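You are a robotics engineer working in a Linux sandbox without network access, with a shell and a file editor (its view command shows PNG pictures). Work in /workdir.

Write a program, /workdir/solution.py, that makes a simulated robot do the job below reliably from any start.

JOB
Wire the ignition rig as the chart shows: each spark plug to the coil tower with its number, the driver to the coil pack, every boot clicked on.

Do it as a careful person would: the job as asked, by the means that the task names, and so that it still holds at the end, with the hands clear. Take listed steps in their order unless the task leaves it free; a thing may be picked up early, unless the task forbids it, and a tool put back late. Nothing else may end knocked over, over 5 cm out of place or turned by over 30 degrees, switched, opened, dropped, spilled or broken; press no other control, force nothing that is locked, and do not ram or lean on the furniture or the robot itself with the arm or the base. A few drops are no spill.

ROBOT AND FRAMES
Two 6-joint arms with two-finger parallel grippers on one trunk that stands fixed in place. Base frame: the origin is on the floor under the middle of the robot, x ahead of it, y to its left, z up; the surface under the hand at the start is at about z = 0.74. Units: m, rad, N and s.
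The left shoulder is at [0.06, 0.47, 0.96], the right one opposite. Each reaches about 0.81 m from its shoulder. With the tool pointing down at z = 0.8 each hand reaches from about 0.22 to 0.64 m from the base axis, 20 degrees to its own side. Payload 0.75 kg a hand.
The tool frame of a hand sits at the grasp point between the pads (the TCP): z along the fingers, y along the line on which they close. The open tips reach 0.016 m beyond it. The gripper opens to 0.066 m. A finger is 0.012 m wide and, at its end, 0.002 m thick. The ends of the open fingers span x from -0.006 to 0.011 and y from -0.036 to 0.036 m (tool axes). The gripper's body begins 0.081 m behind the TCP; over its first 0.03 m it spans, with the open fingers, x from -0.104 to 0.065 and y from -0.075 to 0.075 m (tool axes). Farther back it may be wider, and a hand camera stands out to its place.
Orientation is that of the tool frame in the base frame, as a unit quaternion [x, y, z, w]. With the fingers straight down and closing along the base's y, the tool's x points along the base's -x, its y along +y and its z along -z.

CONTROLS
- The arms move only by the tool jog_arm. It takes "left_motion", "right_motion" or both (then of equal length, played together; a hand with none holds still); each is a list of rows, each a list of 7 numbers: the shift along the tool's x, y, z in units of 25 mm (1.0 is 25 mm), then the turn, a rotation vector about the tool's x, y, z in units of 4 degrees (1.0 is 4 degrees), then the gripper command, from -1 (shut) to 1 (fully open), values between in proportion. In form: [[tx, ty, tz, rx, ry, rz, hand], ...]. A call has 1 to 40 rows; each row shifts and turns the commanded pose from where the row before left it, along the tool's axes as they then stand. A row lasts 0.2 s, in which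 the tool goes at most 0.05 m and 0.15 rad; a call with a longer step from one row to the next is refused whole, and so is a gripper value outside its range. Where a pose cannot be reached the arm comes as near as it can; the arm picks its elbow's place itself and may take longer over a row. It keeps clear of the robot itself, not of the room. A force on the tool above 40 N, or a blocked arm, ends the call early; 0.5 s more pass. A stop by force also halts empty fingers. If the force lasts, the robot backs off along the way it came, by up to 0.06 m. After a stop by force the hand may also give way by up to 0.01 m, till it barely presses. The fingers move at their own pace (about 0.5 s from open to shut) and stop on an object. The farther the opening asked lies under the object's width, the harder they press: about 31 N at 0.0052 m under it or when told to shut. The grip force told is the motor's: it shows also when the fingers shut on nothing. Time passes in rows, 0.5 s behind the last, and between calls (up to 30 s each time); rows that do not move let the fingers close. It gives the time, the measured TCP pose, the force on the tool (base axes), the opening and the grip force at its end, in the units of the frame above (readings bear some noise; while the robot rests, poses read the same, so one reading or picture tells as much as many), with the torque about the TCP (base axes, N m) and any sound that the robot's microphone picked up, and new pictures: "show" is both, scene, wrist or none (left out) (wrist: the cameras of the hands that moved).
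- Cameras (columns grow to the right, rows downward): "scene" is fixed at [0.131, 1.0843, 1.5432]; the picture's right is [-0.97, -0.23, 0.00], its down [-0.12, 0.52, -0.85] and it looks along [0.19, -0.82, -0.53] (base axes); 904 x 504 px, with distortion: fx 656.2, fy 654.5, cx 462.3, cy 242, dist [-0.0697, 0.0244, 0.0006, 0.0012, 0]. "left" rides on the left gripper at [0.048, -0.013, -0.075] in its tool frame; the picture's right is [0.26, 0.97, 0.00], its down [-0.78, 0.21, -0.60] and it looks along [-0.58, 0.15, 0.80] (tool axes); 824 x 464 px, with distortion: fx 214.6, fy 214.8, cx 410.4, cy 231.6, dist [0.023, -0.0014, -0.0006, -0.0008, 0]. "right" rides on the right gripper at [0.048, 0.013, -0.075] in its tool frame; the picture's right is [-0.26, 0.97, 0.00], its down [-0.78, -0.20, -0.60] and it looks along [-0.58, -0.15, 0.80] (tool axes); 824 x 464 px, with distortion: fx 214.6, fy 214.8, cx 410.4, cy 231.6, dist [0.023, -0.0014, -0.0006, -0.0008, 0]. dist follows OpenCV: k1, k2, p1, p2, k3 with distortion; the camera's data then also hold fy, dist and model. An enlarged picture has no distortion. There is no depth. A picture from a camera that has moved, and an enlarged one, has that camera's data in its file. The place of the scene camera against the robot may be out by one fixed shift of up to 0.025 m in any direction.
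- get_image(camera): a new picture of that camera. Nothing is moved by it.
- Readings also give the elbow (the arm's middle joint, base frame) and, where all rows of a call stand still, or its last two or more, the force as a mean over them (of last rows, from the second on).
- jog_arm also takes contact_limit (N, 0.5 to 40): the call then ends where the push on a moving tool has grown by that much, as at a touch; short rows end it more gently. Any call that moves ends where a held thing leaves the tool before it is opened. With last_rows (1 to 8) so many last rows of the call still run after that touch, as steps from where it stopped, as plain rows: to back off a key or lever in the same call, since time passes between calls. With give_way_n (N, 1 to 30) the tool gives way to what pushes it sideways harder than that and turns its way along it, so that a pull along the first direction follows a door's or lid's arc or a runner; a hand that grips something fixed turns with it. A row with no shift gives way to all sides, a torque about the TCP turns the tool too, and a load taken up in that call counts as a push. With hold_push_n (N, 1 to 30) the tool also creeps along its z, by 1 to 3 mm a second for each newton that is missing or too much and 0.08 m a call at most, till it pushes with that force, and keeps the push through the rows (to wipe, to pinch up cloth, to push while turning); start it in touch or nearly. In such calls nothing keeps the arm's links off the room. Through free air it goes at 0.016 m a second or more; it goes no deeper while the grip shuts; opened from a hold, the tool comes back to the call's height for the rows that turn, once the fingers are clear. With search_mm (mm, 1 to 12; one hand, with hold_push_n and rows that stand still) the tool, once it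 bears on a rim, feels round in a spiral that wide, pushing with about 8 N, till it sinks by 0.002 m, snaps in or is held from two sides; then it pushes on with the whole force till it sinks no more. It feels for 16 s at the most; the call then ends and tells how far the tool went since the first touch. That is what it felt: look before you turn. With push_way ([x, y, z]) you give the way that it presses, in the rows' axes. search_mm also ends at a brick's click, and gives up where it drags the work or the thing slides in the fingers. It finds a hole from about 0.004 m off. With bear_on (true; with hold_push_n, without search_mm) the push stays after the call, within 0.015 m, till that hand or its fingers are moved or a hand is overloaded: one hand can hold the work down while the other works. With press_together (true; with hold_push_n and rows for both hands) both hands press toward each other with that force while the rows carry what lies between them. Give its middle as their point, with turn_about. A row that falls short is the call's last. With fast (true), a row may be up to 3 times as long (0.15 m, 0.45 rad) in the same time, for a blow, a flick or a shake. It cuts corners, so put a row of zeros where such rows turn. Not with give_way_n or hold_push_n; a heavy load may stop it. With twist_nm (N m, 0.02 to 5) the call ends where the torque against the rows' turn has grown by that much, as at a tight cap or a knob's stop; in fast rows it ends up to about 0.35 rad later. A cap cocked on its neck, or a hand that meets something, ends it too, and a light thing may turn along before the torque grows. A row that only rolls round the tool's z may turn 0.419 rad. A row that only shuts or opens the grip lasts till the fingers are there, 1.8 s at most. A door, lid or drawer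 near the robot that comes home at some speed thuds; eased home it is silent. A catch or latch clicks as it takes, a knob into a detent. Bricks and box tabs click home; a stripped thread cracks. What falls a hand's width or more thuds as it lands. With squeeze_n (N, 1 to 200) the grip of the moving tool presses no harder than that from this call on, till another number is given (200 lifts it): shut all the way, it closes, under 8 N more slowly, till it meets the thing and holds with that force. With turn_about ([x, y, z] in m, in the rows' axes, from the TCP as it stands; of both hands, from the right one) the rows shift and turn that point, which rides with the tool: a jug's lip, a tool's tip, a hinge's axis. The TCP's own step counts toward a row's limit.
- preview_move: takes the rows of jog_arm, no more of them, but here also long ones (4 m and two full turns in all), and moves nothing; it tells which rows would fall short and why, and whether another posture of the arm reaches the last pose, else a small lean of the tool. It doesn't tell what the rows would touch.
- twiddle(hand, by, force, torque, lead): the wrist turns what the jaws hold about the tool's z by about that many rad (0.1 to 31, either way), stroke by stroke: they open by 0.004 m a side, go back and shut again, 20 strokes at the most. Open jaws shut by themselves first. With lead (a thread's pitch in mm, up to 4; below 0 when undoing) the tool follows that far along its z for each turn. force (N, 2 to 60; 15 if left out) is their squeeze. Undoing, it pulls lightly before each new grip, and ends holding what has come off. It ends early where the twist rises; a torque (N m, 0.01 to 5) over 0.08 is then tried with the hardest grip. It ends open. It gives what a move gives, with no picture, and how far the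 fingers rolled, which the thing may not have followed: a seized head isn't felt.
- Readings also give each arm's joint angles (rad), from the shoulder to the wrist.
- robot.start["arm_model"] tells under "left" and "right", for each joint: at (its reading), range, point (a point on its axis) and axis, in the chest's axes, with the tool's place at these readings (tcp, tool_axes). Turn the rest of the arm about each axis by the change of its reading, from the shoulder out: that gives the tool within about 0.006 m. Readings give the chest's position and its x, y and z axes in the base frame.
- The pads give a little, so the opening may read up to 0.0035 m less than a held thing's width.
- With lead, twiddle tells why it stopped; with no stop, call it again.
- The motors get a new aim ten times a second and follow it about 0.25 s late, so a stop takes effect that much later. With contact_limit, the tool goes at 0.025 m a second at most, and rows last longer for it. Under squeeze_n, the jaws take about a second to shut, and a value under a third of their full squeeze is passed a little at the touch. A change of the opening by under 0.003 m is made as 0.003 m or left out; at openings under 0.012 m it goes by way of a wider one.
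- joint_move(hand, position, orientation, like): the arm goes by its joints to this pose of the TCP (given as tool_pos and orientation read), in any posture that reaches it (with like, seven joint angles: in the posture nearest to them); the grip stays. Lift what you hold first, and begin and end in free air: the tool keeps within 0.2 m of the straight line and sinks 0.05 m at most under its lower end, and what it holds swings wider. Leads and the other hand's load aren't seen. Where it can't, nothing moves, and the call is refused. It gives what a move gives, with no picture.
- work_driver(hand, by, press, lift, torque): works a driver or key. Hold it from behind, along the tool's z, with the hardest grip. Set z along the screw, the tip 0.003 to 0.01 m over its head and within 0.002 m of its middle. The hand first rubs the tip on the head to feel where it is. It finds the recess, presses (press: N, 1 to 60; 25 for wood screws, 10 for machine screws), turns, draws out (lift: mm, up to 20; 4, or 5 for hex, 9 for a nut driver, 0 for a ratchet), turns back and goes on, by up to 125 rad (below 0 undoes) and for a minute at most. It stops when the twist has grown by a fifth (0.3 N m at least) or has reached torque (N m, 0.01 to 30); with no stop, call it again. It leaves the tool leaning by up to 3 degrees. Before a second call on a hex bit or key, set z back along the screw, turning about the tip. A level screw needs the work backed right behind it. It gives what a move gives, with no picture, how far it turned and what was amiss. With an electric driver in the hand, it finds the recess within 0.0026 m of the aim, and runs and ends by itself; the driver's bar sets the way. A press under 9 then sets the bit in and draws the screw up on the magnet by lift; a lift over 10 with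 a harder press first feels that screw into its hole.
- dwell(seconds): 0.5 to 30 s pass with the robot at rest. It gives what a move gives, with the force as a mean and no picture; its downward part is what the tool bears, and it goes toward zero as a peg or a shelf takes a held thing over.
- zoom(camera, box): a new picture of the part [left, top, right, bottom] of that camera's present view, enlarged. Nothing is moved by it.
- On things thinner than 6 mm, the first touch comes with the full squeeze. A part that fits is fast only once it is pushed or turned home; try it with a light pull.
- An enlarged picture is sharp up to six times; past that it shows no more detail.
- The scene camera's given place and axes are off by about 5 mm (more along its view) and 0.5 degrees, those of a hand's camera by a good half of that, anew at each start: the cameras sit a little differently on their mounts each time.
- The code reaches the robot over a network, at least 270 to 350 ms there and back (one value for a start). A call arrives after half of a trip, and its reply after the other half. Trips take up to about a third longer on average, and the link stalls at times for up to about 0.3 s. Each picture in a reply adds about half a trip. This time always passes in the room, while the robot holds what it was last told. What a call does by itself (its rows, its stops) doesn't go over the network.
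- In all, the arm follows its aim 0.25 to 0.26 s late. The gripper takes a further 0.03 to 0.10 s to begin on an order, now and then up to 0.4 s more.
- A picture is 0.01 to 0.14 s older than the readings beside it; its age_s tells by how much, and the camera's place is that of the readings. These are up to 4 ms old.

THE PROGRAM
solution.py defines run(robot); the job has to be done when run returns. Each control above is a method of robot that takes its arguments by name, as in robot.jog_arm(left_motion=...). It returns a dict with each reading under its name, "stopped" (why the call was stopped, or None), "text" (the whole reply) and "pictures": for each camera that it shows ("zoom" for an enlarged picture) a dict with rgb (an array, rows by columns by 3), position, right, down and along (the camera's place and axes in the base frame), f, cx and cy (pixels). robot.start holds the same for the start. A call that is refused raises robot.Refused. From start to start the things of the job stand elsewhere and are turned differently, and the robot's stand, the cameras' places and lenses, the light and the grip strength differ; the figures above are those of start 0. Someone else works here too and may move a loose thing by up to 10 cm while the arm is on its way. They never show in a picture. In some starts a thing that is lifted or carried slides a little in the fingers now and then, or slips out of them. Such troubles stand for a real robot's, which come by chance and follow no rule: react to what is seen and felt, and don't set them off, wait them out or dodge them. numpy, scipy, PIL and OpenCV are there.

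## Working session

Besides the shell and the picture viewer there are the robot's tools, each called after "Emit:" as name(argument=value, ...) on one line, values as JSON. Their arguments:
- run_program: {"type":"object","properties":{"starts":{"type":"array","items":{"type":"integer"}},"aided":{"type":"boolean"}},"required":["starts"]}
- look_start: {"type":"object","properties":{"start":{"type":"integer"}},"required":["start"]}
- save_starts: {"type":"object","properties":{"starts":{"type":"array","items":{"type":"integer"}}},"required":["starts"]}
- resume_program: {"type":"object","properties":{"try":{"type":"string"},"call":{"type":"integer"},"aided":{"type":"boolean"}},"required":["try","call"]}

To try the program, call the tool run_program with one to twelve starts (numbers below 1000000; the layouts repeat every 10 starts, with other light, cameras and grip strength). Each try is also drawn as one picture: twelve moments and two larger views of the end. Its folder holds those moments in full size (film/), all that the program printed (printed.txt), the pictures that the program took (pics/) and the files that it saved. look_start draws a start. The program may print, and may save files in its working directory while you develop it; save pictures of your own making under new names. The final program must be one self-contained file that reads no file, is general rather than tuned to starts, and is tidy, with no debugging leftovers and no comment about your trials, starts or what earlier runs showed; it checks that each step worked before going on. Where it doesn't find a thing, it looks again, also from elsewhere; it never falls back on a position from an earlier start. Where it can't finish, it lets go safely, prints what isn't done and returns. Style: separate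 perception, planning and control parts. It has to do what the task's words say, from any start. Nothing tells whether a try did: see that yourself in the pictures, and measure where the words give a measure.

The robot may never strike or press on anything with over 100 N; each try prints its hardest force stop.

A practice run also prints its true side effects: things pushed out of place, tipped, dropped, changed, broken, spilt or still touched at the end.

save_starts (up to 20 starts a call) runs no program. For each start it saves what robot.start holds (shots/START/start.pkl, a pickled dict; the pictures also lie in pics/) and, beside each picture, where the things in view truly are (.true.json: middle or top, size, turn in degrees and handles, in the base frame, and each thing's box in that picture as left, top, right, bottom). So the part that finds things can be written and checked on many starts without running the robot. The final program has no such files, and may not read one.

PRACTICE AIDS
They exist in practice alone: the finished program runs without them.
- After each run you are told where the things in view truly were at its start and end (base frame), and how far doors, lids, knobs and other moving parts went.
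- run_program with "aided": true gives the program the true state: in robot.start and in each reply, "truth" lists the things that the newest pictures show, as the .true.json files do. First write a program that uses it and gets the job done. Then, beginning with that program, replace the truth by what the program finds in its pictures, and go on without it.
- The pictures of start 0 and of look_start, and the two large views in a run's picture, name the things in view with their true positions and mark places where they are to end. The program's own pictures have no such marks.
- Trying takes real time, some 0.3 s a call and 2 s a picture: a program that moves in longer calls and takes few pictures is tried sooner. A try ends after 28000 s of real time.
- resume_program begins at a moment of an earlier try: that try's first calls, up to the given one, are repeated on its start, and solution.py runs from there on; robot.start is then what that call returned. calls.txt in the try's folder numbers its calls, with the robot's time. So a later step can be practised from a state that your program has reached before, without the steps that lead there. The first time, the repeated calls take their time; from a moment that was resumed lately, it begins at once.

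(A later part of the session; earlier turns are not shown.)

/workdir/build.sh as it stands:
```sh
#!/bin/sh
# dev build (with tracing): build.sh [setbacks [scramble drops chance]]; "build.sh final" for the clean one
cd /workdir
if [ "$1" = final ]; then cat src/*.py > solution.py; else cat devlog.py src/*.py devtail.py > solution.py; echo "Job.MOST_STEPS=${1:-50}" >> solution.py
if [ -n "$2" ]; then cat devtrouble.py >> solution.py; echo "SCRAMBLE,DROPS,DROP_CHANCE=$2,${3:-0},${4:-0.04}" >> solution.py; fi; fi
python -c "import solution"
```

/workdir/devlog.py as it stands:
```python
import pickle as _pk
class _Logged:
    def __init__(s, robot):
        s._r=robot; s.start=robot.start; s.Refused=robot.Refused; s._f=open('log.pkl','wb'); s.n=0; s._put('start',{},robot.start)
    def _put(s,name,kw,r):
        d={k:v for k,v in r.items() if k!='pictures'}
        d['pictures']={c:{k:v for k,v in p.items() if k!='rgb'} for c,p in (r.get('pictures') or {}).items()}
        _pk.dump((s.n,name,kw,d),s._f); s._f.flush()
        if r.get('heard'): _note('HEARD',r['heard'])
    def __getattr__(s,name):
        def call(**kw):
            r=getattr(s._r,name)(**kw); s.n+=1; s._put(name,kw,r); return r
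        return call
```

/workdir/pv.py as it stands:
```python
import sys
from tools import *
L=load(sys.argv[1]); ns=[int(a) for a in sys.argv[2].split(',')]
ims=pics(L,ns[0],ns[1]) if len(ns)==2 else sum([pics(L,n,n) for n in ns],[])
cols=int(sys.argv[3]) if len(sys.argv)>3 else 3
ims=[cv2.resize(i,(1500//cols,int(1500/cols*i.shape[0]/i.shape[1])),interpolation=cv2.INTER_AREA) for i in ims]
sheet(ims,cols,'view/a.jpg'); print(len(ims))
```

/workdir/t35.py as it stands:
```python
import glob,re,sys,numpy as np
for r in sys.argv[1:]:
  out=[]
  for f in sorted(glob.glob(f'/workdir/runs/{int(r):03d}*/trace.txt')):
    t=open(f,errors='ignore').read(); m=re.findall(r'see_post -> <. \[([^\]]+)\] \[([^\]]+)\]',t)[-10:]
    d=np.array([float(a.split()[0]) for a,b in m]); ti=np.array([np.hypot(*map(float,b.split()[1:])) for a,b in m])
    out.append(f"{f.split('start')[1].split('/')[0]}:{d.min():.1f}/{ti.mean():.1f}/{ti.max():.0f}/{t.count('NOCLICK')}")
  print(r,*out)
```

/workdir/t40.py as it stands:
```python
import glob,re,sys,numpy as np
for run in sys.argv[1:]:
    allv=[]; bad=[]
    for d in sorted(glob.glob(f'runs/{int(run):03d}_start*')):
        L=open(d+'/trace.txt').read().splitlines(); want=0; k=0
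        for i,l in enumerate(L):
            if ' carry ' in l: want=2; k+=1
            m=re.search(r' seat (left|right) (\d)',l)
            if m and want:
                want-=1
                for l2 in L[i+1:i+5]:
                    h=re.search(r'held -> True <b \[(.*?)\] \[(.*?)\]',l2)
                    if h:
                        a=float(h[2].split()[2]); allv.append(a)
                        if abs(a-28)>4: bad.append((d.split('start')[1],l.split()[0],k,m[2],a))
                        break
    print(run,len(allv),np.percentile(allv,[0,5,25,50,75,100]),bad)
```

Emit:
run_program(starts=[120,121,123,127], aided=true)

```text
start 120: the program ran to its end; ended at 951 s after 665 calls; force stops 0; side effects: none; picture: runs/024_start120/film.png
truly, at the start (base frame, m): blue lead middle [0.249, -0.032, 0.745]; blue lead boot middle [0.271, 0.24, 0.749], turned -4.0 degrees; blue lead boot middle [0.228, -0.304, 0.749], turned 175.0 degrees; blue lead middle [0.386, -0.098, 0.745]; blue lead boot middle [0.432, 0.171, 0.75], turned 176.0 degrees; blue lead boot middle [0.351, -0.369, 0.749], turned -6.0 degrees; blue lead middle [0.372, 0.071, 0.745]; blue lead boot middle [0.391, 0.344, 0.749], turned -4.0 degrees; blue lead boot middle [0.353, -0.201, 0.749], turned 176.0 degrees; blue lead middle [0.426, 0.074, 0.745]; blue lead boot middle [0.435, 0.347, 0.749], turned -2.0 degrees; blue lead boot middle [0.413, -0.199, 0.749], turned 171.0 degrees; yellow lead middle [0.445, -0.148, 0.746]; yellow lead boot middle [0.442, 0.015, 0.751], turned -179.0 degrees; yellow lead boot middle [0.449, -0.311, 0.751], turned -179.0 degrees
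truly, at the end (base frame, m): blue lead middle [0.365, 0.145, 0.775]; blue lead boot middle [0.486, 0.3, 0.792], turned 87.0 degrees; blue lead boot middle [0.487, -0.01, 0.792], turned -93.0 degrees; blue lead middle [0.348, 0.018, 0.766]; blue lead boot middle [0.487, 0.091, 0.792], turned -90.0 degrees; blue lead boot middle [0.487, -0.052, 0.792], turned -92.0 degrees; blue lead middle [0.378, 0.046, 0.778]; blue lead boot middle [0.487, 0.23, 0.792], turned 59.0 degrees; blue lead boot middle [0.487, -0.136, 0.792], turned -97.0 degrees; blue lead middle [0.36, 0.033, 0.764]; blue lead boot middle [0.487, 0.16, 0.792], turned 85.0 degrees; blue lead boot middle [0.487, -0.094, 0.792], turned -108.0 degrees; yellow lead middle [0.402, -0.25, 0.78]; yellow lead boot middle [0.487, -0.184, 0.792], turned -80.0 degrees; yellow lead boot middle [0.486, -0.31, 0.792], turned -110.0 degrees
The rig is wired: all ten boots clicked on and were seen to sit home.

start 121: the program ran to its end; ended at 962 s after 711 calls; force stops 0; side effects: none; picture: runs/024_start121/film.png
truly, at the start (base frame, m): blue lead middle [0.27, 0.099, 0.745]; blue lead boot middle [0.282, 0.372, 0.749], turned -2.0 degrees; blue lead boot middle [0.258, -0.173, 0.749], turned 177.0 degrees; blue lead middle [0.302, -0.012, 0.745]; blue lead boot middle [0.327, 0.26, 0.749], turned -6.0 degrees; blue lead boot middle [0.276, -0.284, 0.749], turned 175.0 degrees; blue lead middle [0.378, 0.135, 0.745]; blue lead boot middle [0.414, 0.406, 0.749], turned -10.0 degrees; blue lead boot middle [0.353, -0.137, 0.749], turned 173.0 degrees; blue lead middle [0.394, -0.022, 0.745]; blue lead boot middle [0.436, 0.247, 0.749], turned -12.0 degrees; blue lead boot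 middle [0.369, -0.294, 0.749], turned 175.0 degrees; yellow lead middle [0.467, -0.155, 0.746]; yellow lead boot middle [0.464, 0.008, 0.751], turned -179.0 degrees; yellow lead boot middle [0.47, -0.318, 0.751], turned -179.0 degrees
truly, at the end (base frame, m): blue lead middle [0.365, 0.195, 0.773]; blue lead boot middle [0.486, 0.35, 0.792], turned 87.0 degrees; blue lead boot middle [0.486, 0.041, 0.791], turned -105.0 degrees; blue lead middle [0.356, 0.081, 0.768]; blue lead boot middle [0.486, 0.21, 0.793], turned -103.0 degrees; blue lead middle [0.378, 0.096, 0.777]; blue lead boot middle [0.487, 0.279, 0.792], turned 88.0 degrees; blue lead boot middle [0.487, -0.086, 0.792], turned -106.0 degrees; blue lead middle [0.352, 0.071, 0.763]; blue lead boot middle [0.486, 0.14, 0.792], turned 62.0 degrees; blue lead boot middle [0.487, -0.002, 0.792], turned -94.0 degrees; yellow lead middle [0.403, -0.2, 0.78]; yellow lead boot middle [0.486, -0.134, 0.792], turned -77.0 degrees; yellow lead boot middle [0.487, -0.26, 0.792], turned -94.0 degrees
The rig is wired: all ten boots clicked on and were seen to sit home.

start 123: the program ran to its end; ended at 884 s after 650 calls; force stops 1, the hardest at 40 N; side effects: none; picture: runs/024_start123/film.png
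truly, at the start (base frame, m): blue lead middle [0.384, -0.051, 0.745]; blue lead boot middle [0.418, 0.221, 0.749], turned -6.0 degrees; blue lead boot middle [0.353, -0.322, 0.749], turned 173.0 degrees; blue lead middle [0.287, -0.001, 0.745]; blue lead boot middle [0.307, 0.271, 0.749], turned -5.0 degrees; blue lead boot middle [0.265, -0.273, 0.749], turned 176.0 degrees; blue lead middle [0.331, 0.103, 0.745]; blue lead boot middle [0.318, 0.375, 0.749], turned 6.0 degrees; blue lead boot middle [0.314, -0.169, 0.749], turned 172.0 degrees; blue lead middle [0.415, 0.037, 0.745]; blue lead boot middle [0.443, 0.309, 0.749], turned -6.0 degrees; blue lead boot middle [0.386, -0.234, 0.749], turned 173.0 degrees; yellow lead middle [0.455, -0.047, 0.746]; yellow lead boot middle [0.432, 0.114, 0.751], turned -173.0 degrees; yellow lead boot middle [0.478, -0.209, 0.751], turned -172.0 degrees
truly, at the end (base frame, m): blue lead middle [0.352, 0.069, 0.764]; blue lead boot middle [0.487, 0.14, 0.792], turned 88.0 degrees; blue lead boot middle [0.487, -0.002, 0.792], turned -94.0 degrees; blue lead middle [0.378, 0.098, 0.776]; blue lead boot middle [0.486, 0.28, 0.792], turned 89.0 degrees; blue lead boot middle [0.487, -0.086, 0.792], turned -93.0 degrees; blue lead middle [0.364, 0.197, 0.773]; blue lead boot middle [0.486, 0.35, 0.792], turned 88.0 degrees; blue lead boot middle [0.486, 0.04, 0.791], turned -103.0 degrees; blue lead middle [0.358, 0.083, 0.768]; blue lead boot middle [0.487, 0.21, 0.792], turned 86.0 degrees; blue lead boot middle [0.487, -0.044, 0.791], turned -111.0 degrees; yellow lead middle [0.403, -0.2, 0.781]; yellow lead boot middle [0.487, -0.134, 0.792], turned -88.0 degrees; yellow lead boot middle [0.487, -0.26, 0.792],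 turned -93.0 degrees
The rig is wired: all ten boots clicked on and were seen to sit home.

start 127: the program ran to its end; ended at 891 s after 650 calls; force stops 0; side effects: none; picture: runs/024_start127/film.png
truly, at the start (base frame, m): blue lead middle [0.299, -0.158, 0.745]; blue lead boot middle [0.29, 0.115, 0.749], turned 2.0 degrees; blue lead boot middle [0.309, -0.431, 0.749], turned -178.0 degrees; blue lead middle [0.373, -0.154, 0.745]; blue lead boot middle [0.374, 0.12, 0.749], turned 0.0 degrees; blue lead boot middle [0.374, -0.427, 0.749], turned -177.0 degrees; blue lead middle [0.442, 0.065, 0.747]; blue lead boot middle [0.438, 0.331, 0.749], turned -11.0 degrees; blue lead boot middle [0.529, -0.188, 0.751], turned -98.0 degrees; blue lead middle [0.47, -0.071, 0.745]; blue lead boot middle [0.465, 0.201, 0.749], turned -4.0 degrees; blue lead boot middle [0.521, -0.337, 0.749], turned -162.0 degrees; yellow lead middle [0.496, -0.099, 0.746]; yellow lead boot middle [0.481, 0.063, 0.751], turned -179.0 degrees; yellow lead boot middle [0.517, -0.261, 0.751], turned -171.0 degrees
truly, at the end (base frame, m): blue lead middle [0.415, 0.095, 0.774]; blue lead boot middle [0.537, 0.25, 0.792], turned 71.0 degrees; blue lead boot middle [0.537, -0.06, 0.792], turned -126.0 degrees; blue lead middle [0.427, -0.004, 0.776]; blue lead boot middle [0.536, 0.18, 0.792], turned 71.0 degrees; blue lead boot middle [0.536, -0.186, 0.792], turned 98.0 degrees; blue lead middle [0.408, -0.015, 0.768]; blue lead boot middle [0.537, 0.11, 0.791], turned 81.0 degrees; blue lead boot middle [0.537, -0.144, 0.792], turned -105.0 degrees; blue lead middle [0.402, -0.03, 0.763]; blue lead boot middle [0.537, 0.04, 0.791], turned -47.0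 degrees; blue lead boot middle [0.537, -0.102, 0.792], turned -99.0 degrees; yellow lead middle [0.453, -0.3, 0.781]; yellow lead boot middle [0.537, -0.234, 0.792], turned -86.0 degrees; yellow lead boot middle [0.537, -0.36, 0.792], turned 101.0 degrees
The rig is wired: all ten boots clicked on and were seen to sit home.
```

```bash
cd /workdir; python t40.py 24; python t35.py 24; for d in runs/024_*; do echo == $d; grep -E "STOP|NOCLICK|FAILED|HEARD [^s]" $d/trace.txt | cut -c1-110 ; done; N=$(grep " carry " runs/024_start121/trace.txt | tail -3 | awk '{printf "%d,%d,%d,%d,",$1+2,$1+4,$1+6,$1+8}' | sed 's/,$//'); python pv.py 24:121 $N 4
```

```text
24 32 [22.  24.1 27.  28.  28.  33. ] [('120', '472', 4, '4', 22.0), ('123', '293', 3, '1', 33.0), ('127', '117', 1, '3', 23.0)]
24 120:14.8/0.8/2/0 121:14.1/1.7/4/1 123:13.9/1.3/4/1 127:14.7/1.0/2/0
== runs/024_start120
== runs/024_start121
644    PUSH 4 NOCLICK steps 13 depth 15.7 push 19 reading 26 off 2.3 after [15.3 -0.2 -1. ]
== runs/024_start123
457    send -> STOP [10.9  0.   0.2] [-0.1  0.3] [10.9 21.6  2.5] [0. 0. 0. 0. 0. 0.] -0.5 stopped in row 1 (r
458    PUSH 4 NOCLICK steps 9 depth 10.9 push 10 reading 36 off 1.3 after [10.6 -0.1  0.5]
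== runs/024_start127
71     HEARD thud
12
```

View /workdir/view/a.jpg

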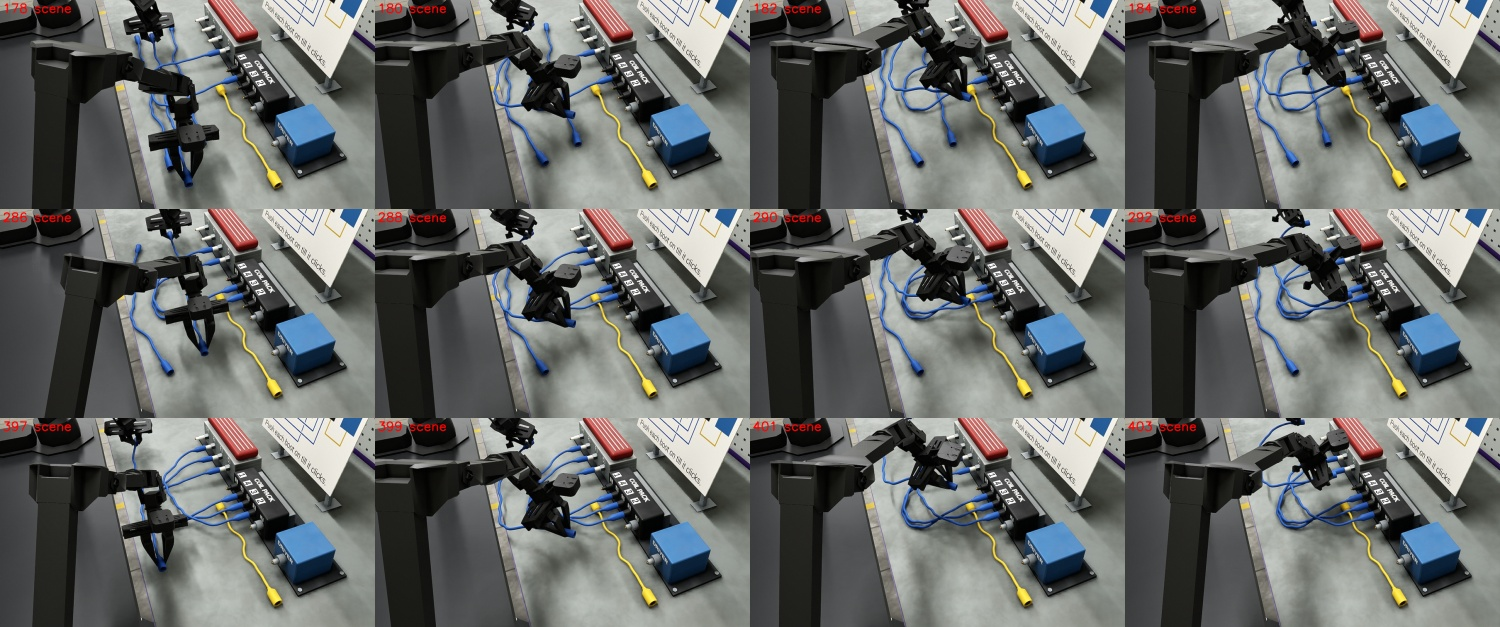

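```bash
cd /workdir && sed -n '/^def lead_points/,$p' src/f_boots.py; sed -n '/^def survey/,$p' src/n_looking.py; cat t37.py; grep -c "draw_driver_lead" runs/023_*/trace.txt | tr '\n' ' '; for d in runs/023_*; do grep -m1 -E "draw_driver_lead| take " $d/trace.txt | cut -c1-40; done
```

```text
def lead_points(colours, kind):
    """Where on the bench a picture shows leads of a kind."""
    view, pixels = colours.view, np.argwhere(colours.mask(kind.channel))[:, ::-1]
    points = thinned(view.on_level(pixels, BENCH_Z + kind.wire_radius), 0.002)
    return points[(points[:, 0] > BENCH_FRONT + 0.008) & (points[:, 0] < 0.17) & ~behind_driver(view.frame.p, points)]


def wires_beside(colours, boot, heights):
    """Where other leads pass near a boot, at each height above the bench that they may have."""
    view, mask = colours.view, (colours.mask(BLUE) | colours.mask(YELLOW)).astype(np.uint8)
    ring = np.array([rot(X * angle) @ Y for angle in np.linspace(0, 2 * np.pi, 24)])
    rings = [boot.frame()(x * X + (radius + 0.0004) * ring) for x, radius in ((-0.085, 0.007), *boot.kind.profile)]
    for pair in zip(rings, rings[1:]):
        cv2.fillConvexPoly(mask, cv2.convexHull(np.rint(view.project(np.vstack(pair))).astype(np.int32)), 0)
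    pixels = np.argwhere(cv2.distanceTransform(mask, cv2.DIST_L2, 5) > 0.0018 * view.scale(boot.middle))[:, ::-1]
    points = thinned(view.on_level(pixels, BENCH_Z + PLUG_LEAD.wire_radius), 0.001)
    points = points[norm(points - boot.middle) < 0.07]
    rays = view.frame.p - points
    return np.vstack([points + rays * height / rays[:, 2:] for height in heights])


def wire_crests(colours):
    """The bright crests of the blue wires as sets of points. A crest breaks where it runs under another."""
    blue = colours.b * cv2.erode(colours.mask(BLUE).astype(np.uint8), np.ones((3, 3)))
    bright = blue > 0.93 * cv2.dilate(blue, cv2.getStructuringElement(cv2.MORPH_ELLIPSE, (9, 9)))
    labels = cv2.connectedComponents(bright.astype(np.uint8))[1]
    crests = [colours.view.on_level(np.argwhere(labels == label)[:, ::-1], BENCH_Z + 2 * PLUG_LEAD.wire_radius)
              for label in np.flatnonzero(np.bincount(labels.ravel()) > 30)[1:]]
    return [crest for crest in crests if crest[:, 0].min() < 0.02]


def joined(crests):
    """These crests, with those that run along the same wire in different pictures made one."""
    trees, shared = [cKDTree(crest) for crest in crests], np.zeros((len(crests), len(crests)))
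    for first, second in itertools.combinations(range(len(crests)), 2):
        near = crests[first][np.isfinite(trees[second].query(crests[first], distance_upper_bound=0.002)[0])]
        shared[first, second] = len(near) > 20 and norm(np.ptp(near, axis=0)) > 0.025
    count, labels = connected_components(shared, directed=False)
    return [np.vstack(list(itertools.compress(crests, labels == label))) for label in range(count)]


class Bench:
    """What a survey found: the boots, the points that each kind of lead covers, and the wires' crests."""

    def __init__(self, boots, points, crests=()):
        self.boots, self.leads, self.crests = boots, {kind: cKDTree(points[kind]) for kind in points}, crests

    def free(self, kind=None):
        return [boot for boot in self.boots if boot.post is None and kind in (None, boot.kind)]

    def on_post(self, post):
        return next((boot for boot in self.boots if boot.post == post), None)

    def keep_best(self, kind, count):
        """Two wires side by side may look like a boot: drop what is more than there can be."""
        surplus = sorted(self.free(kind), key=lambda boot: -boot.match)[count:]
        self.boots = [boot for boot in self.boots if boot not in surplus]

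    def room(self, points):
        """How far these points are from any lead."""
        return min(lead.query(points)[0].min() for lead in self.leads.values())

    def bare_wires(self):
        """For each free blue boot the points of its wire, as far as nothing lies across it."""
        crests, wires = joined(self.crests), {}
        for boot in self.free(PLUG_LEAD):
            tail = boot.mouth - (BOOT_LENGTH + 0.012) * boot.axis
            miss = lambda crest: norm((crest - tail)[:, :2]).min()
            own = [crest for crest in crests if miss(crest) < 0.007 and np.max((crest - boot.mouth) @ boot.axis) < 0.02]
            wires[boot] = min(own, key=miss, default=tail[None])
        return wires

    def crossed(self):
        """Whether blue leads come right up to the yellow one from before and from behind."""
        blue, yellow = self.leads[PLUG_LEAD].data, self.leads[DRIVER_LEAD]
        gaps, nearest = yellow.query(blue)
        close = (gaps < 0.006) & (blue[:, 0] < 0.015)
        behind = blue[close, 0] - yellow.data[nearest[close], 0]
        return min(np.sum(behind > 0.003), np.sum(behind < -0.003)) > 2

    def overhang(self, kind):
        """A wire that runs over the front edge, given as a boot that would follow on from it; or None."""
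        lead, best, found = self.leads[kind], 0.0022, None
        ways = np.array([rot(Z * yaw) @ X for yaw in np.radians(np.arange(-72, 73, 4))])
        for start in lead.data[lead.data[:, 0] < BENCH_FRONT + 0.013]:
            misses = lead.query(start + np.multiply.outer(np.linspace(0, 0.07, 15), ways))[0].mean(axis=0)
            if misses.min() < best and all(norm(boot.middle - start) > 0.035 for boot in self.boots):
                best, way = misses.min(), ways[misses.argmin()]
                found = Boot(kind, np.r_[start[:2], BENCH_Z + PLUG_LEAD.boot_radius], -way)
        return found


def placed_from_afar(boot, eye):
    """A far boot's size tells its distance poorly: set it on its post or on the bench."""
    raised = Boot(boot.kind, eye + (boot.mouth - eye) * eye[2] / (eye[2] - boot.mouth[2]), boot.axis, boot.match)
    if raised.post is not None and raised.mouth[0] < 0.024 and (abs(boot.mouth[2]) < 0.028 or boot.mouth[0] > 0.024):
        return raised
    middle, level = eye + 0.975 * (boot.middle - eye), BENCH_Z + boot.kind.boot_radius
    if middle[2] > level + 0.018:
        return Boot(boot.kind, middle + BARREL_MIDDLE * boot.axis, boot.axis, boot.match)
    middle, axis = eye + (middle - eye) * (level - eye[2]) / (middle[2] - eye[2]), unit(boot.axis * (1, 1, 0))
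    return Boot(boot.kind, middle + BARREL_MIDDLE * axis, axis, boot.match)


# ======================================================================================
# Perception: the numbers on plugs and towers
# ======================================================================================


class Labels:
    """Keeps the sharpest picture of each number, and matches plugs with towers by them."""

    def __init__(self):
        self.digits = {}

    def collect(self, view):
        light = view.rgb.astype(np.float32).mean(axis=2)
        places = [(post, label_centre(post), Z, 0.0085 if post in PLUGS else 0.0073) for post in PLUGS + TOWERS]
        places += [(post, top_label_centre(post), X, 0.0098) for post in TOWERS]
        across, upward = np.meshgrid(*[np.linspace(1, -1, 48)] * 2)
        for post, centre, up, half in places:
            pixels = view.project(centre + half * (across[..., None] * Y + upward[..., None] * up))
            sharpness = np.linalg.svd([pixels[0, -1] - pixels[0, 0], pixels[-1, 0] - pixels[0, 0]])[1][-1]
            if view.inside(pixels).all() and sharpness > self.digits.get(post, (14,))[0]:
                digit = self.cut_out(sample(light, pixels))
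                if digit is not None:
                    self.digits[post] = sharpness, digit

    @staticmethod
    def cut_out(patch):
        """The dark figure on a light label, brought to one size; None if anything covers it."""
        ink = (1 - patch / max(np.percentile(patch, 80), 1.0)).clip(0, 1)
        rows, columns = np.nonzero(ink > 0.5)
        if not 0.06 < len(rows) / ink.size < 0.4 or (ink[:, [1, -2]] > 0.5).any() or np.ptp(rows) < 24:
            return None
        steps = np.linspace(-0.5, 0.5, 24) * np.ptp(rows)
        grid = np.dstack(np.meshgrid(columns.mean() + 0.8 * steps, (rows.min() + rows.max()) / 2 + steps))
        digit = cv2.GaussianBlur(sample(ink.astype(np.float32), grid), (0, 0), 1.0).ravel()
        return unit(digit - digit.mean())

    def missing(self):
        return [post for post in PLUGS + TOWERS if post not in self.digits]

    def tower_of_plug(self):
        """For each plug the tower with the same number, or None; one hidden number is the one left over."""
        if len(self.missing()) > 1:
            return None
        alike = np.array([[self.digits[plug][1] @ self.digits[tower][1] if {plug, tower} <= set(self.digits) else 0
                           for tower in TOWERS] for plug in PLUGS])
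        rows, columns = linear_sum_assignment(-alike)
        if np.sum(alike[rows, columns] < 0.7) > len(self.missing()):
            return None
        return {PLUGS[row]: TOWERS[column] for row, column in zip(rows, columns)}
def survey(arms, cameras, shift=0.0):
    """All boots that these arms see from above, each on its side of the bench."""
    to_rig, boots, crests, points = cameras.calibration.rig.inv(), [], [], {kind: [] for kind in LEAD_KINDS}
    for arm in arms:
        arm.opening, arm.trim = FULL_OPENING, np.zeros(6)
    for pitch, x, strip in ((-3, 0.315, (0.16, 0.47)), (10, 0.385, (0.33, 0.66))):
        move_together({arm: [to_rig @ Frame(leaning(pitch, -15 * arm.side), (x, (0.27 + shift) * arm.side, 1.15))]
                       for arm in arms}, 0.04, rest=1)
        for arm in arms:
            corners = [(x, y * arm.side, START_BENCH_Z) for x in strip for y in (-0.05, 0.58)]
            colours = Colours(cameras.look(arm.hand, to_rig(corners)))
            crests += wire_crests(colours)
            for kind in points:
                boots += [placed_from_afar(boot, colours.view.frame.p) for boot in find_boots(colours, kind)]
                seen = lead_points(colours, kind)
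                points[kind].append(seen[arm.side * (seen[:, 1] - to_rig.p[1]) > 0])
    return Bench(distinct(boots), {kind: np.vstack(points[kind]) for kind in points}, crests)
from t33 import *
import re,time
print(joined([]))
ims=[]
for a in sys.argv[1:]:
    r,s,k=map(int,a.split(':')); t=open(rundir(f'{r}:{s}')+'/trace.txt',errors='ignore').read()
    cs=[m.start() for m in re.finditer(r'\n\d+ +carry ',t)]; m=list(re.finditer(r'(\d+) +begin_plug_lead (.*)',t[:cs[k]]))[-1]
    filled=set(range(8))-set(map(int,re.findall(r'\d',m[2])))
    took=np.array(re.search(r'take (?:left|right) <b \[([^\]]+)',t[m.start():])[1].split(),float)/1e3
    boots=[];cr=[];P={k:[] for k in LEAD_KINDS}
    for v in views(r,s,int(m[1])):
        c=Colours(v); cr+=wire_crests(c); boots+=[placed_from_afar(b,v.frame.p) for b in find_boots(c,PLUG_LEAD)]
        for kk in P: P[kk].append(lead_points(c,kk))
    B=Bench(distinct(boots),{k:np.vstack(P[k]) for k in P},cr); t0=time.time(); la=layers(B.bare_wires(),filled); first=next_boots(B,filled)[0]
    im=np.zeros((200,470,3),np.uint8); px=lambda p:np.c_[(.47-p[...,1])*500,(.04-p[...,0])*500].astype(int)
    for p,col in [(B.leads[DRIVER_LEAD].data,(0,140,140))]+[(p,(200,200,200)) for p in cr]:
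        q=px(p); q=q[(q>=0).all(1)&(q<(470,200)).all(1)]; im[q[:,1],q[:,0]]=col
    for b in la: cv2.circle(im,px(b.middle)[0].tolist(),5,[(255,160,0),(0,255,0),(0,0,255)][la[b]],-1)
    cv2.circle(im,px(first.middle)[0].tolist(),12,(0,255,255),1); cv2.drawMarker(im,px(took)[0].tolist(),(255,0,255),1,12,2)
    cv2.putText(im,a,(5,195),0,.5,(255,255,255),1); ims.append(im)
print(time.time()-t0); sheet(ims,4,'view/a.jpg')
runs/023_start120/trace.txt:1 runs/023_start121/trace.txt:1 runs/023_start122/trace.txt:1 runs/023_start123/trace.txt:1 runs/023_start124/trace.txt:2 runs/023_start125/trace.txt:1 runs/023_start126/trace.txt:1 runs/023_start127/trace.txt:1 runs/023_start128/trace.txt:1 runs/023_start129/trace.txt:1 runs/023_start134/trace.txt:2 runs/023_start136/trace.txt:1 37   take left <b [-57.5 202.7 -40.8] [1
37   take left <b [-52.2 230.1 -40.8] [1
40   take right <b [ -27.5 -187.   -40.8
37   take left <b [-72.7 204.5 -40.8] [ 
57   draw_driver_lead <y [   8.6 -293.9 
37   take right <b [-244.6 -187.2  -40.8
37   take left <b [-40.9 216.9 -40.8] [ 
37   draw_driver_lead <y [ -22.3 -223.7 
37   draw_driver_lead <y [ -51.  -254.9 
40   take left <b [-47.6 331.6 -40.8] [ 
37   draw_driver_lead <y [   8.6 -293.7 
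37   take left <b [-42.3 217.2 -40.8] [ 
```

```bash
cd /workdir && cp -r src old24 && ./build.sh 32 3 1 0.04
```

```text
(no output)
```

Emit:
run_program(starts=[140,141,142,143,144,145,146,147,148,149], aided=true)

```text
start 140: the program ran to its end; ended at 1007 s after 706 calls; force stops 0; side effects: none; picture: runs/025_start140/film.png
truly, at the start (base frame, m): blue lead middle [0.249, -0.032, 0.745]; blue lead boot middle [0.271, 0.24, 0.749], turned -4.0 degrees; blue lead boot middle [0.228, -0.304, 0.749], turned 175.0 degrees; blue lead middle [0.386, -0.098, 0.745]; blue lead boot middle [0.432, 0.171, 0.75], turned 176.0 degrees; blue lead boot middle [0.351, -0.369, 0.749], turned -6.0 degrees; blue lead middle [0.372, 0.071, 0.745]; blue lead boot middle [0.391, 0.344, 0.749], turned -4.0 degrees; blue lead boot middle [0.353, -0.201, 0.749], turned 176.0 degrees; blue lead middle [0.426, 0.074, 0.745]; blue lead boot middle [0.435, 0.347, 0.749], turned -2.0 degrees; blue lead boot middle [0.413, -0.199, 0.749], turned 171.0 degrees; yellow lead middle [0.445, -0.148, 0.746]; yellow lead boot middle [0.442, 0.015, 0.751], turned -179.0 degrees; yellow lead boot middle [0.449, -0.311, 0.751], turned -179.0 degrees
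truly, at the end (base frame, m): blue lead middle [0.366, 0.145, 0.773]; blue lead boot middle [0.487, 0.3, 0.792], turned 88.0 degrees; blue lead middle [0.349, 0.019, 0.765]; blue lead boot middle [0.487, 0.09, 0.791], turned 82.0 degrees; blue lead boot middle [0.487, -0.052, 0.792], turned 98.0 degrees; blue lead middle [0.379, 0.046, 0.776]; blue lead boot middle [0.487, 0.23, 0.792], turned 89.0 degrees; blue lead boot middle [0.487, -0.136, 0.792], turned -92.0 degrees; blue lead middle [0.36, 0.033, 0.764]; blue lead boot middle [0.487, 0.16, 0.792], turned 77.0 degrees; blue lead boot middle [0.487, -0.094, 0.792], turned -95.0 degrees; yellow lead middle [0.403, -0.25, 0.781]; yellow lead boot middle [0.487, -0.184, 0.792], turned -73.0 degrees; yellow lead boot middle [0.487, -0.31, 0.792], turned -176.0 degrees
Setback: a move was cut short: the held thing left the tool (forced).
The rig is wired: all ten boots clicked on and were seen to sit home.

start 141: the program ran to its end; ended at 1062 s after 743 calls; force stops 0; side effects: none; picture: runs/025_start141/film.png
truly, at the start (base frame, m): blue lead middle [0.27, 0.099, 0.745]; blue lead boot middle [0.282, 0.372, 0.749], turned -2.0 degrees; blue lead boot middle [0.258, -0.173, 0.749], turned 177.0 degrees; blue lead middle [0.302, -0.012, 0.745]; blue lead boot middle [0.327, 0.26, 0.749], turned -6.0 degrees; blue lead boot middle [0.276, -0.284, 0.749], turned 175.0 degrees; blue lead middle [0.378, 0.135, 0.745]; blue lead boot middle [0.414, 0.406, 0.749], turned -10.0 degrees; blue lead boot middle [0.353, -0.137, 0.749], turned 173.0 degrees; blue lead middle [0.394, -0.022, 0.745]; blue lead boot middle [0.436, 0.247, 0.749], turned -12.0 degrees; blue lead boot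 middle [0.369, -0.294, 0.749], turned 175.0 degrees; yellow lead middle [0.467, -0.155, 0.746]; yellow lead boot middle [0.464, 0.008, 0.751], turned -179.0 degrees; yellow lead boot middle [0.47, -0.318, 0.751], turned -179.0 degrees
truly, at the end (base frame, m): blue lead middle [0.366, 0.187, 0.772]; blue lead boot middle [0.486, 0.35, 0.791], turned 71.0 degrees; blue lead middle [0.365, 0.103, 0.769]; blue lead boot middle [0.486, 0.211, 0.791], turned 76.0 degrees; blue lead boot middle [0.487, -0.044, 0.792], turned -92.0 degrees; blue lead middle [0.382, 0.097, 0.765]; blue lead boot middle [0.487, 0.28, 0.792], turned 87.0 degrees; blue lead boot middle [0.487, -0.086, 0.792], turned -107.0 degrees; blue lead middle [0.353, 0.069, 0.763]; blue lead boot middle [0.487, 0.141, 0.792], turned -71.0 degrees; blue lead boot middle [0.487, -0.003, 0.792], turned -90.0 degrees; yellow lead middle [0.403, -0.198, 0.787]; yellow lead boot middle [0.486, -0.134, 0.792], turned 90.0 degrees; yellow lead boot middle [0.487, -0.26, 0.792], turned 91.0 degrees
Setback: a move was cut short: the held thing left the tool (forced).
The rig is wired: all ten boots clicked on and were seen to sit home.

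start 142: the program ran to its end; ended at 1169 s after 792 calls; force stops 0; side effects: none; picture: runs/025_start142/film.png
truly, at the start (base frame, m): blue lead middle [0.265, -0.033, 0.745]; blue lead boot middle [0.264, 0.24, 0.749], turned 0.0 degrees; blue lead boot middle [0.267, -0.306, 0.749], turned 180.0 degrees; blue lead middle [0.314, 0.089, 0.745]; blue lead boot middle [0.319, 0.362, 0.749], turned -1.0 degrees; blue lead boot middle [0.308, -0.184, 0.749], turned 179.0 degrees; blue lead middle [0.347, 0.017, 0.745]; blue lead boot middle [0.347, 0.289, 0.749], turned 0.0 degrees; blue lead boot middle [0.347, -0.257, 0.749], turned -180.0 degrees; blue lead middle [0.466, 0.099, 0.745]; blue lead boot middle [0.467, 0.372, 0.749], turned 0.0 degrees; blue lead boot middle [0.466, -0.174, 0.749], turned 180.0 degrees; yellow lead middle [0.438, -0.143, 0.746]; yellow lead boot middle [0.442, 0.019, 0.751], turned 179.0 degrees; yellow lead boot middle [0.434, -0.307, 0.751], turned 179.0 degrees
truly, at the end (base frame, m): blue lead middle [0.364, 0.065, 0.767]; blue lead boot middle [0.487, 0.09, 0.792], turned 85.0 degrees; blue lead boot middle [0.487, -0.052, 0.792], turned -106.0 degrees; blue lead middle [0.366, 0.063, 0.771]; blue lead boot middle [0.487, 0.16, 0.792], turned 75.0 degrees; blue lead boot middle [0.487, -0.094, 0.792], turned -93.0 degrees; blue lead middle [0.382, 0.053, 0.774]; blue lead boot middle [0.487, 0.23, 0.792], turned 89.0 degrees; blue lead boot middle [0.487, -0.136, 0.792], turned -94.0 degrees; blue lead middle [0.37, 0.127, 0.765]; blue lead boot middle [0.487, 0.3, 0.792], turned 90.0 degrees; blue lead boot middle [0.486, -0.01, 0.79], turned 103.0 degrees; yellow lead middle [0.402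, -0.246, 0.793]; yellow lead boot middle [0.487, -0.184, 0.792], turned 93.0 degrees; yellow lead boot middle [0.487, -0.31, 0.792], turned 90.0 degrees
Setback: a move was cut short: the held thing left the tool (forced).
The rig is wired: all ten boots clicked on and were seen to sit home.

start 143: the program ran to its end; ended at 1021 s after 712 calls; force stops 0; side effects: none; picture: runs/025_start143/film.png
truly, at the start (base frame, m): blue lead middle [0.384, -0.051, 0.745]; blue lead boot middle [0.418, 0.221, 0.749], turned -6.0 degrees; blue lead boot middle [0.353, -0.322, 0.749], turned 173.0 degrees; blue lead middle [0.287, -0.001, 0.745]; blue lead boot middle [0.307, 0.271, 0.749], turned -5.0 degrees; blue lead boot middle [0.265, -0.273, 0.749], turned 176.0 degrees; blue lead middle [0.331, 0.103, 0.745]; blue lead boot middle [0.318, 0.375, 0.749], turned 6.0 degrees; blue lead boot middle [0.314, -0.169, 0.749], turned 172.0 degrees; blue lead middle [0.415, 0.037, 0.745]; blue lead boot middle [0.443, 0.308, 0.749], turned -6.0 degrees; blue lead boot middle [0.386, -0.234, 0.749], turned 173.0 degrees; yellow lead middle [0.455, -0.047, 0.746]; yellow lead boot middle [0.432, 0.114, 0.751], turned -173.0 degrees; yellow lead boot middle [0.478, -0.209, 0.751], turned -172.0 degrees
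truly, at the end (base frame, m): blue lead middle [0.352, 0.064, 0.764]; blue lead boot middle [0.487, 0.14, 0.792], turned 86.0 degrees; blue lead boot middle [0.487, -0.002, 0.792], turned 130.0 degrees; blue lead middle [0.365, 0.194, 0.774]; blue lead boot middle [0.487, 0.35, 0.791], turned 83.0 degrees; blue lead boot middle [0.487, 0.039, 0.792], turned -88.0 degrees; blue lead middle [0.378, 0.097, 0.777]; blue lead boot middle [0.487, 0.28, 0.792], turned 89.0 degrees; blue lead boot middle [0.487, -0.086, 0.791], turned -108.0 degrees; blue lead middle [0.358, 0.086, 0.769]; blue lead boot middle [0.486, 0.21, 0.792], turned 81.0 degrees; blue lead boot middle [0.487, -0.044, 0.792], turned -100.0 degrees; yellow lead middle [0.403, -0.2, 0.781]; yellow lead boot middle [0.487, -0.134, 0.792], turned -86.0 degrees; yellow lead boot middle [0.487, -0.26, 0.792], turned -95.0 degrees
Setback: a move was cut short: the held thing left the tool (forced).
The rig is wired: all ten boots clicked on and were seen to sit home.

start 144: the program ran to its end; ended at 1204 s after 826 calls; force stops 1, the hardest at 40 N; side effects: none; picture: runs/025_start144/film.png
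truly, at the start (base frame, m): blue lead middle [0.313, -0.002, 0.745]; blue lead boot middle [0.31, 0.272, 0.749], turned 1.0 degrees; blue lead boot middle [0.316, -0.274, 0.749], turned -180.0 degrees; blue lead middle [0.371, 0.026, 0.745]; blue lead boot middle [0.346, 0.298, 0.749], turned 5.0 degrees; blue lead boot middle [0.394, -0.246, 0.749], turned -175.0 degrees; blue lead middle [0.461, 0.2, 0.745]; blue lead boot middle [0.392, 0.464, 0.749], turned 15.0 degrees; blue lead boot middle [0.53, -0.064, 0.749], turned 15.0 degrees; blue lead middle [0.464, -0.08, 0.745]; blue lead boot middle [0.44, 0.192, 0.749], turned 5.0 degrees; blue lead boot middle [0.489, -0.352, 0.749], turned -175.0 degrees; yellow lead middle [0.54, -0.068, 0.752]; yellow lead boot middle [0.547, 0.095, 0.751], turned 172.0 degrees; yellow lead boot middle [0.549, -0.23, 0.751], turned 8.0 degrees
truly, at the end (base frame, m): blue lead middle [0.415, 0.196, 0.773]; blue lead boot middle [0.536, 0.35, 0.792], turned 87.0 degrees; blue lead boot middle [0.537, 0.04, 0.792], turned -92.0 degrees; blue lead middle [0.428, 0.097, 0.776]; blue lead boot middle [0.537, 0.28, 0.792], turned 89.0 degrees; blue lead boot middle [0.537, -0.086, 0.792], turned -95.0 degrees; blue lead middle [0.408, 0.087, 0.768]; blue lead boot middle [0.537, 0.21, 0.792], turned 84.0 degrees; blue lead boot middle [0.537, -0.044, 0.792], turned -92.0 degrees; blue lead middle [0.402, 0.067, 0.763]; blue lead boot middle [0.537, 0.14, 0.792], turned -41.0 degrees; blue lead boot middle [0.537, -0.002, 0.791], turned -95.0 degrees; yellow lead middle [0.451, -0.199, 0.788]; yellow lead boot middle [0.537, -0.134, 0.792], turned 65.0 degrees; yellow lead boot middle [0.536, -0.26, 0.792], turned -94.0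 degrees
Setback: a move was cut short: the held thing left the tool (forced).
The rig is wired: all ten boots clicked on and were seen to sit home.

start 145: the program ran to its end; ended at 1056 s after 712 calls; force stops 0; side effects: none; picture: runs/025_start145/film.png
truly, at the start (base frame, m): blue lead middle [0.264, 0.061, 0.745]; blue lead boot middle [0.276, 0.334, 0.749], turned -2.0 degrees; blue lead boot middle [0.252, -0.211, 0.749], turned 170.0 degrees; blue lead middle [0.307, -0.05, 0.745]; blue lead boot middle [0.297, 0.223, 0.749], turned 2.0 degrees; blue lead boot middle [0.315, -0.323, 0.749], turned -178.0 degrees; blue lead middle [0.381, 0.111, 0.747]; blue lead boot middle [0.451, 0.373, 0.749], turned -2.0 degrees; blue lead boot middle [0.261, -0.132, 0.757], turned 65.0 degrees; blue lead middle [0.351, 0.044, 0.745]; blue lead boot middle [0.332, 0.315, 0.749], turned -1.0 degrees; blue lead boot middle [0.419, -0.218, 0.749], turned -159.0 degrees; yellow lead middle [0.456, -0.056, 0.746]; yellow lead boot middle [0.451, 0.107, 0.751], turned -179.0 degrees; yellow lead boot middle [0.459, -0.219, 0.751], turned -179.0 degrees
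truly, at the end (base frame, m): blue lead middle [0.365, 0.196, 0.774]; blue lead boot middle [0.487, 0.35, 0.792], turned 90.0 degrees; blue lead middle [0.357, 0.083, 0.768]; blue lead boot middle [0.487, 0.21, 0.792], turned 89.0 degrees; blue lead boot middle [0.487, -0.044, 0.791], turned -99.0 degrees; blue lead middle [0.351, 0.073, 0.763]; blue lead boot middle [0.487, 0.14, 0.792], turned 74.0 degrees; blue lead middle [0.379, 0.098, 0.777]; blue lead boot middle [0.487, 0.28, 0.792], turned 88.0 degrees; blue lead boot middle [0.487, -0.086, 0.792], turned -95.0 degrees; yellow lead middle [0.403, -0.2, 0.78]; yellow lead boot middle [0.487, -0.134, 0.792], turned -79.0 degrees; yellow lead boot middle [0.487, -0.26, 0.792], turned -97.0 degrees
Setback: a move was cut short: the held thing left the tool (forced).
The rig is wired: all ten boots clicked on and were seen to sit home.

start 146: the program ran to its end; ended at 1087 s after 722 calls; force stops 0; side effects: none; picture: runs/025_start146/film.png
truly, at the start (base frame, m): blue lead middle [0.294, 0.009, 0.745]; blue lead boot middle [0.293, 0.283, 0.749], turned 0.0 degrees; blue lead boot middle [0.295, -0.263, 0.749], turned 180.0 degrees; blue lead middle [0.342, -0.071, 0.745]; blue lead boot middle [0.335, 0.202, 0.749], turned 1.0 degrees; blue lead boot middle [0.348, -0.344, 0.749], turned -179.0 degrees; blue lead middle [0.478, -0.038, 0.745]; blue lead boot middle [0.5, 0.234, 0.749], turned -5.0 degrees; blue lead boot middle [0.466, -0.311, 0.749], turned 179.0 degrees; blue lead middle [0.401, 0.049, 0.745]; blue lead boot middle [0.381, 0.321, 0.749], turned 6.0 degrees; blue lead boot middle [0.392, -0.223, 0.749], turned 170.0 degrees; yellow lead middle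 [0.522, -0.136, 0.746]; yellow lead boot middle [0.522, 0.027, 0.751], turned 180.0 degrees; yellow lead boot middle [0.521, -0.299, 0.751], turned -180.0 degrees
truly, at the end (base frame, m): blue lead middle [0.415, 0.196, 0.775]; blue lead boot middle [0.536, 0.35, 0.792], turned 87.0 degrees; blue lead boot middle [0.536, 0.04, 0.792], turned -92.0 degrees; blue lead middle [0.406, 0.084, 0.768]; blue lead boot middle [0.537, 0.21, 0.792], turned 73.0 degrees; blue lead boot middle [0.537, -0.044, 0.791], turned -97.0 degrees; blue lead middle [0.401, 0.073, 0.762]; blue lead boot middle [0.537, 0.14, 0.792], turned 48.0 degrees; blue lead boot middle [0.536, -0.003, 0.791], turned -105.0 degrees; blue lead middle [0.429, 0.097, 0.778]; blue lead boot middle [0.537, 0.28, 0.792], turned 42.0 degrees; blue lead boot middle [0.537, -0.086, 0.792], turned -99.0 degrees; yellow lead middle [0.453, -0.199, 0.78]; yellow lead boot middle [0.537, -0.134, 0.792], turned 87.0 degrees; yellow lead boot middle [0.537, -0.26, 0.792], turned 116.0 degrees
Setback: a move was cut short: the held thing left the tool (forced).
The rig is wired: all ten boots clicked on and were seen to sit home.

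start 147: the program ran to its end; ended at 1299 s after 864 calls; force stops 0; side effects: none; picture: runs/025_start147/film.png
truly, at the start (base frame, m): blue lead middle [0.299, -0.158, 0.745]; blue lead boot middle [0.29, 0.115, 0.749], turned 2.0 degrees; blue lead boot middle [0.309, -0.431, 0.749], turned -178.0 degrees; blue lead middle [0.373, -0.154, 0.745]; blue lead boot middle [0.374, 0.12, 0.749], turned 0.0 degrees; blue lead boot middle [0.374, -0.427, 0.749], turned -177.0 degrees; blue lead middle [0.442, 0.065, 0.747]; blue lead boot middle [0.438, 0.331, 0.749], turned -11.0 degrees; blue lead boot middle [0.529, -0.188, 0.751], turned -98.0 degrees; blue lead middle [0.47, -0.071, 0.745]; blue lead boot middle [0.465, 0.201, 0.749], turned -4.0 degrees; blue lead boot middle [0.521, -0.337, 0.749], turned -162.0 degrees; yellow lead middle [0.496, -0.099, 0.746]; yellow lead boot middle [0.481, 0.063, 0.751], turned -179.0 degrees; yellow lead boot middle [0.517, -0.261, 0.751], turned -171.0 degrees
truly, at the end (base frame, m): blue lead middle [0.415, 0.095, 0.774]; blue lead boot middle [0.537, 0.25, 0.792], turned 82.0 degrees; blue lead boot middle [0.537, -0.06, 0.792], turned -129.0 degrees; blue lead middle [0.427, -0.003, 0.777]; blue lead boot middle [0.537, 0.18, 0.792], turned -38.0 degrees; blue lead boot middle [0.536, -0.186, 0.792], turned -105.0 degrees; blue lead middle [0.401, -0.027, 0.764]; blue lead boot middle [0.537, 0.04, 0.792], turned -86.0 degrees; blue lead boot middle [0.537, -0.102, 0.792], turned -94.0 degrees; blue lead middle [0.409, -0.017, 0.769]; blue lead boot middle [0.537, 0.11, 0.792], turned 89.0 degrees; blue lead boot middle [0.537, -0.144, 0.792], turned 92.0 degrees; yellow lead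 middle [0.452, -0.3, 0.784]; yellow lead boot middle [0.537, -0.36, 0.792], turned -101.0 degrees; yellow lead boot middle [0.537, -0.234, 0.792], turned 89.0 degrees
Setback: a move was cut short: the held thing left the tool (forced).
The rig is wired: all ten boots clicked on and were seen to sit home.

start 148: the program ran to its end; ended at 1171 s after 793 calls; force stops 0; side effects: none; picture: runs/025_start148/film.png
truly, at the start (base frame, m): blue lead middle [0.256, 0.061, 0.745]; blue lead boot middle [0.258, 0.335, 0.749], turned 0.0 degrees; blue lead boot middle [0.255, -0.211, 0.749], turned 179.0 degrees; blue lead middle [0.41, -0.194, 0.745]; blue lead boot middle [0.436, 0.078, 0.751], turned -173.0 degrees; blue lead boot middle [0.388, -0.466, 0.749], turned 174.0 degrees; blue lead middle [0.351, 0.006, 0.745]; blue lead boot middle [0.328, 0.277, 0.749], turned 5.0 degrees; blue lead boot middle [0.374, -0.267, 0.749], turned -175.0 degrees; blue lead middle [0.437, 0.003, 0.745]; blue lead boot middle [0.402, 0.273, 0.749], turned 3.0 degrees; blue lead boot middle [0.481, -0.266, 0.749], turned -174.0 degrees; yellow lead middle [0.472, -0.133, 0.759]; yellow lead boot middle [0.506, 0.019, 0.802], turned 38.0 degrees; yellow lead boot middle [0.448, -0.292, 0.751], turned 168.0 degrees
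truly, at the end (base frame, m): blue lead middle [0.365, 0.095, 0.772]; blue lead boot middle [0.487, 0.25, 0.791], turned -65.0 degrees; blue lead boot middle [0.487, -0.06, 0.792], turned -91.0 degrees; blue lead middle [0.357, -0.018, 0.768]; blue lead boot middle [0.487, 0.11, 0.792], turned 86.0 degrees; blue lead boot middle [0.487, -0.144, 0.792], turned 94.0 degrees; blue lead middle [0.378, -0.004, 0.775]; blue lead boot middle [0.487, 0.18, 0.792], turned 86.0 degrees; blue lead boot middle [0.487, -0.186, 0.791], turned -170.0 degrees; blue lead middle [0.352, -0.032, 0.763]; blue lead boot middle [0.486, 0.04, 0.792], turned -93.0 degrees; blue lead boot middle [0.487, -0.102, 0.792], turned 113.0 degrees; yellow lead middle [0.404, -0.305, 0.779]; yellow lead boot middle [0.487, -0.234, 0.791], turned -86.0 degrees; yellow lead boot middle [0.487, -0.36, 0.792], turned -91.0 degrees
Setback: a move was cut short: the held thing left the tool (forced).
The rig is wired: all ten boots clicked on and were seen to sit home.

start 149: the program ran to its end; ended at 1026 s after 704 calls; force stops 0; side effects: none; picture: runs/025_start149/film.png
truly, at the start (base frame, m): blue lead middle [0.248, 0.078, 0.745]; blue lead boot middle [0.243, 0.351, 0.749], turned 1.0 degrees; blue lead boot middle [0.254, -0.195, 0.749], turned -179.0 degrees; blue lead middle [0.298, 0.08, 0.745]; blue lead boot middle [0.299, 0.354, 0.749], turned 0.0 degrees; blue lead boot middle [0.297, -0.192, 0.749], turned 180.0 degrees; blue lead middle [0.343, 0.071, 0.745]; blue lead boot middle [0.347, 0.344, 0.749], turned -1.0 degrees; blue lead boot middle [0.339, -0.202, 0.749], turned 179.0 degrees; blue lead middle [0.413, 0.077, 0.745]; blue lead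 boot middle [0.444, 0.349, 0.749], turned -6.0 degrees; blue lead boot middle [0.383, -0.194, 0.749], turned 173.0 degrees; yellow lead middle [0.473, -0.046, 0.746]; yellow lead boot middle [0.46, 0.116, 0.751], turned -175.0 degrees; yellow lead boot middle [0.486, -0.209, 0.751], turned -175.0 degrees
truly, at the end (base frame, m): blue lead middle [0.366, 0.195, 0.775]; blue lead boot middle [0.487, 0.35, 0.792], turned 82.0 degrees; blue lead boot middle [0.487, 0.039, 0.792], turned -88.0 degrees; blue lead middle [0.356, 0.082, 0.769]; blue lead boot middle [0.486, 0.21, 0.791], turned -88.0 degrees; blue lead boot middle [0.487, -0.044, 0.792], turned -92.0 degrees; blue lead middle [0.378, 0.096, 0.778]; blue lead boot middle [0.487, 0.28, 0.792], turned 90.0 degrees; blue lead boot middle [0.486, -0.086, 0.792], turned -97.0 degrees; blue lead middle [0.352, 0.07, 0.764]; blue lead boot middle [0.487, -0.002, 0.792], turned -91.0 degrees; yellow lead middle [0.403, -0.2, 0.781]; yellow lead boot middle [0.487, -0.134, 0.792], turned -79.0 degrees; yellow lead boot middle [0.486, -0.26, 0.792], turned -93.0 degrees
Setback: a move was cut short: the held thing left the tool (forced).
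The rig is wired: all ten boots clicked on and were seen to sit home.
```

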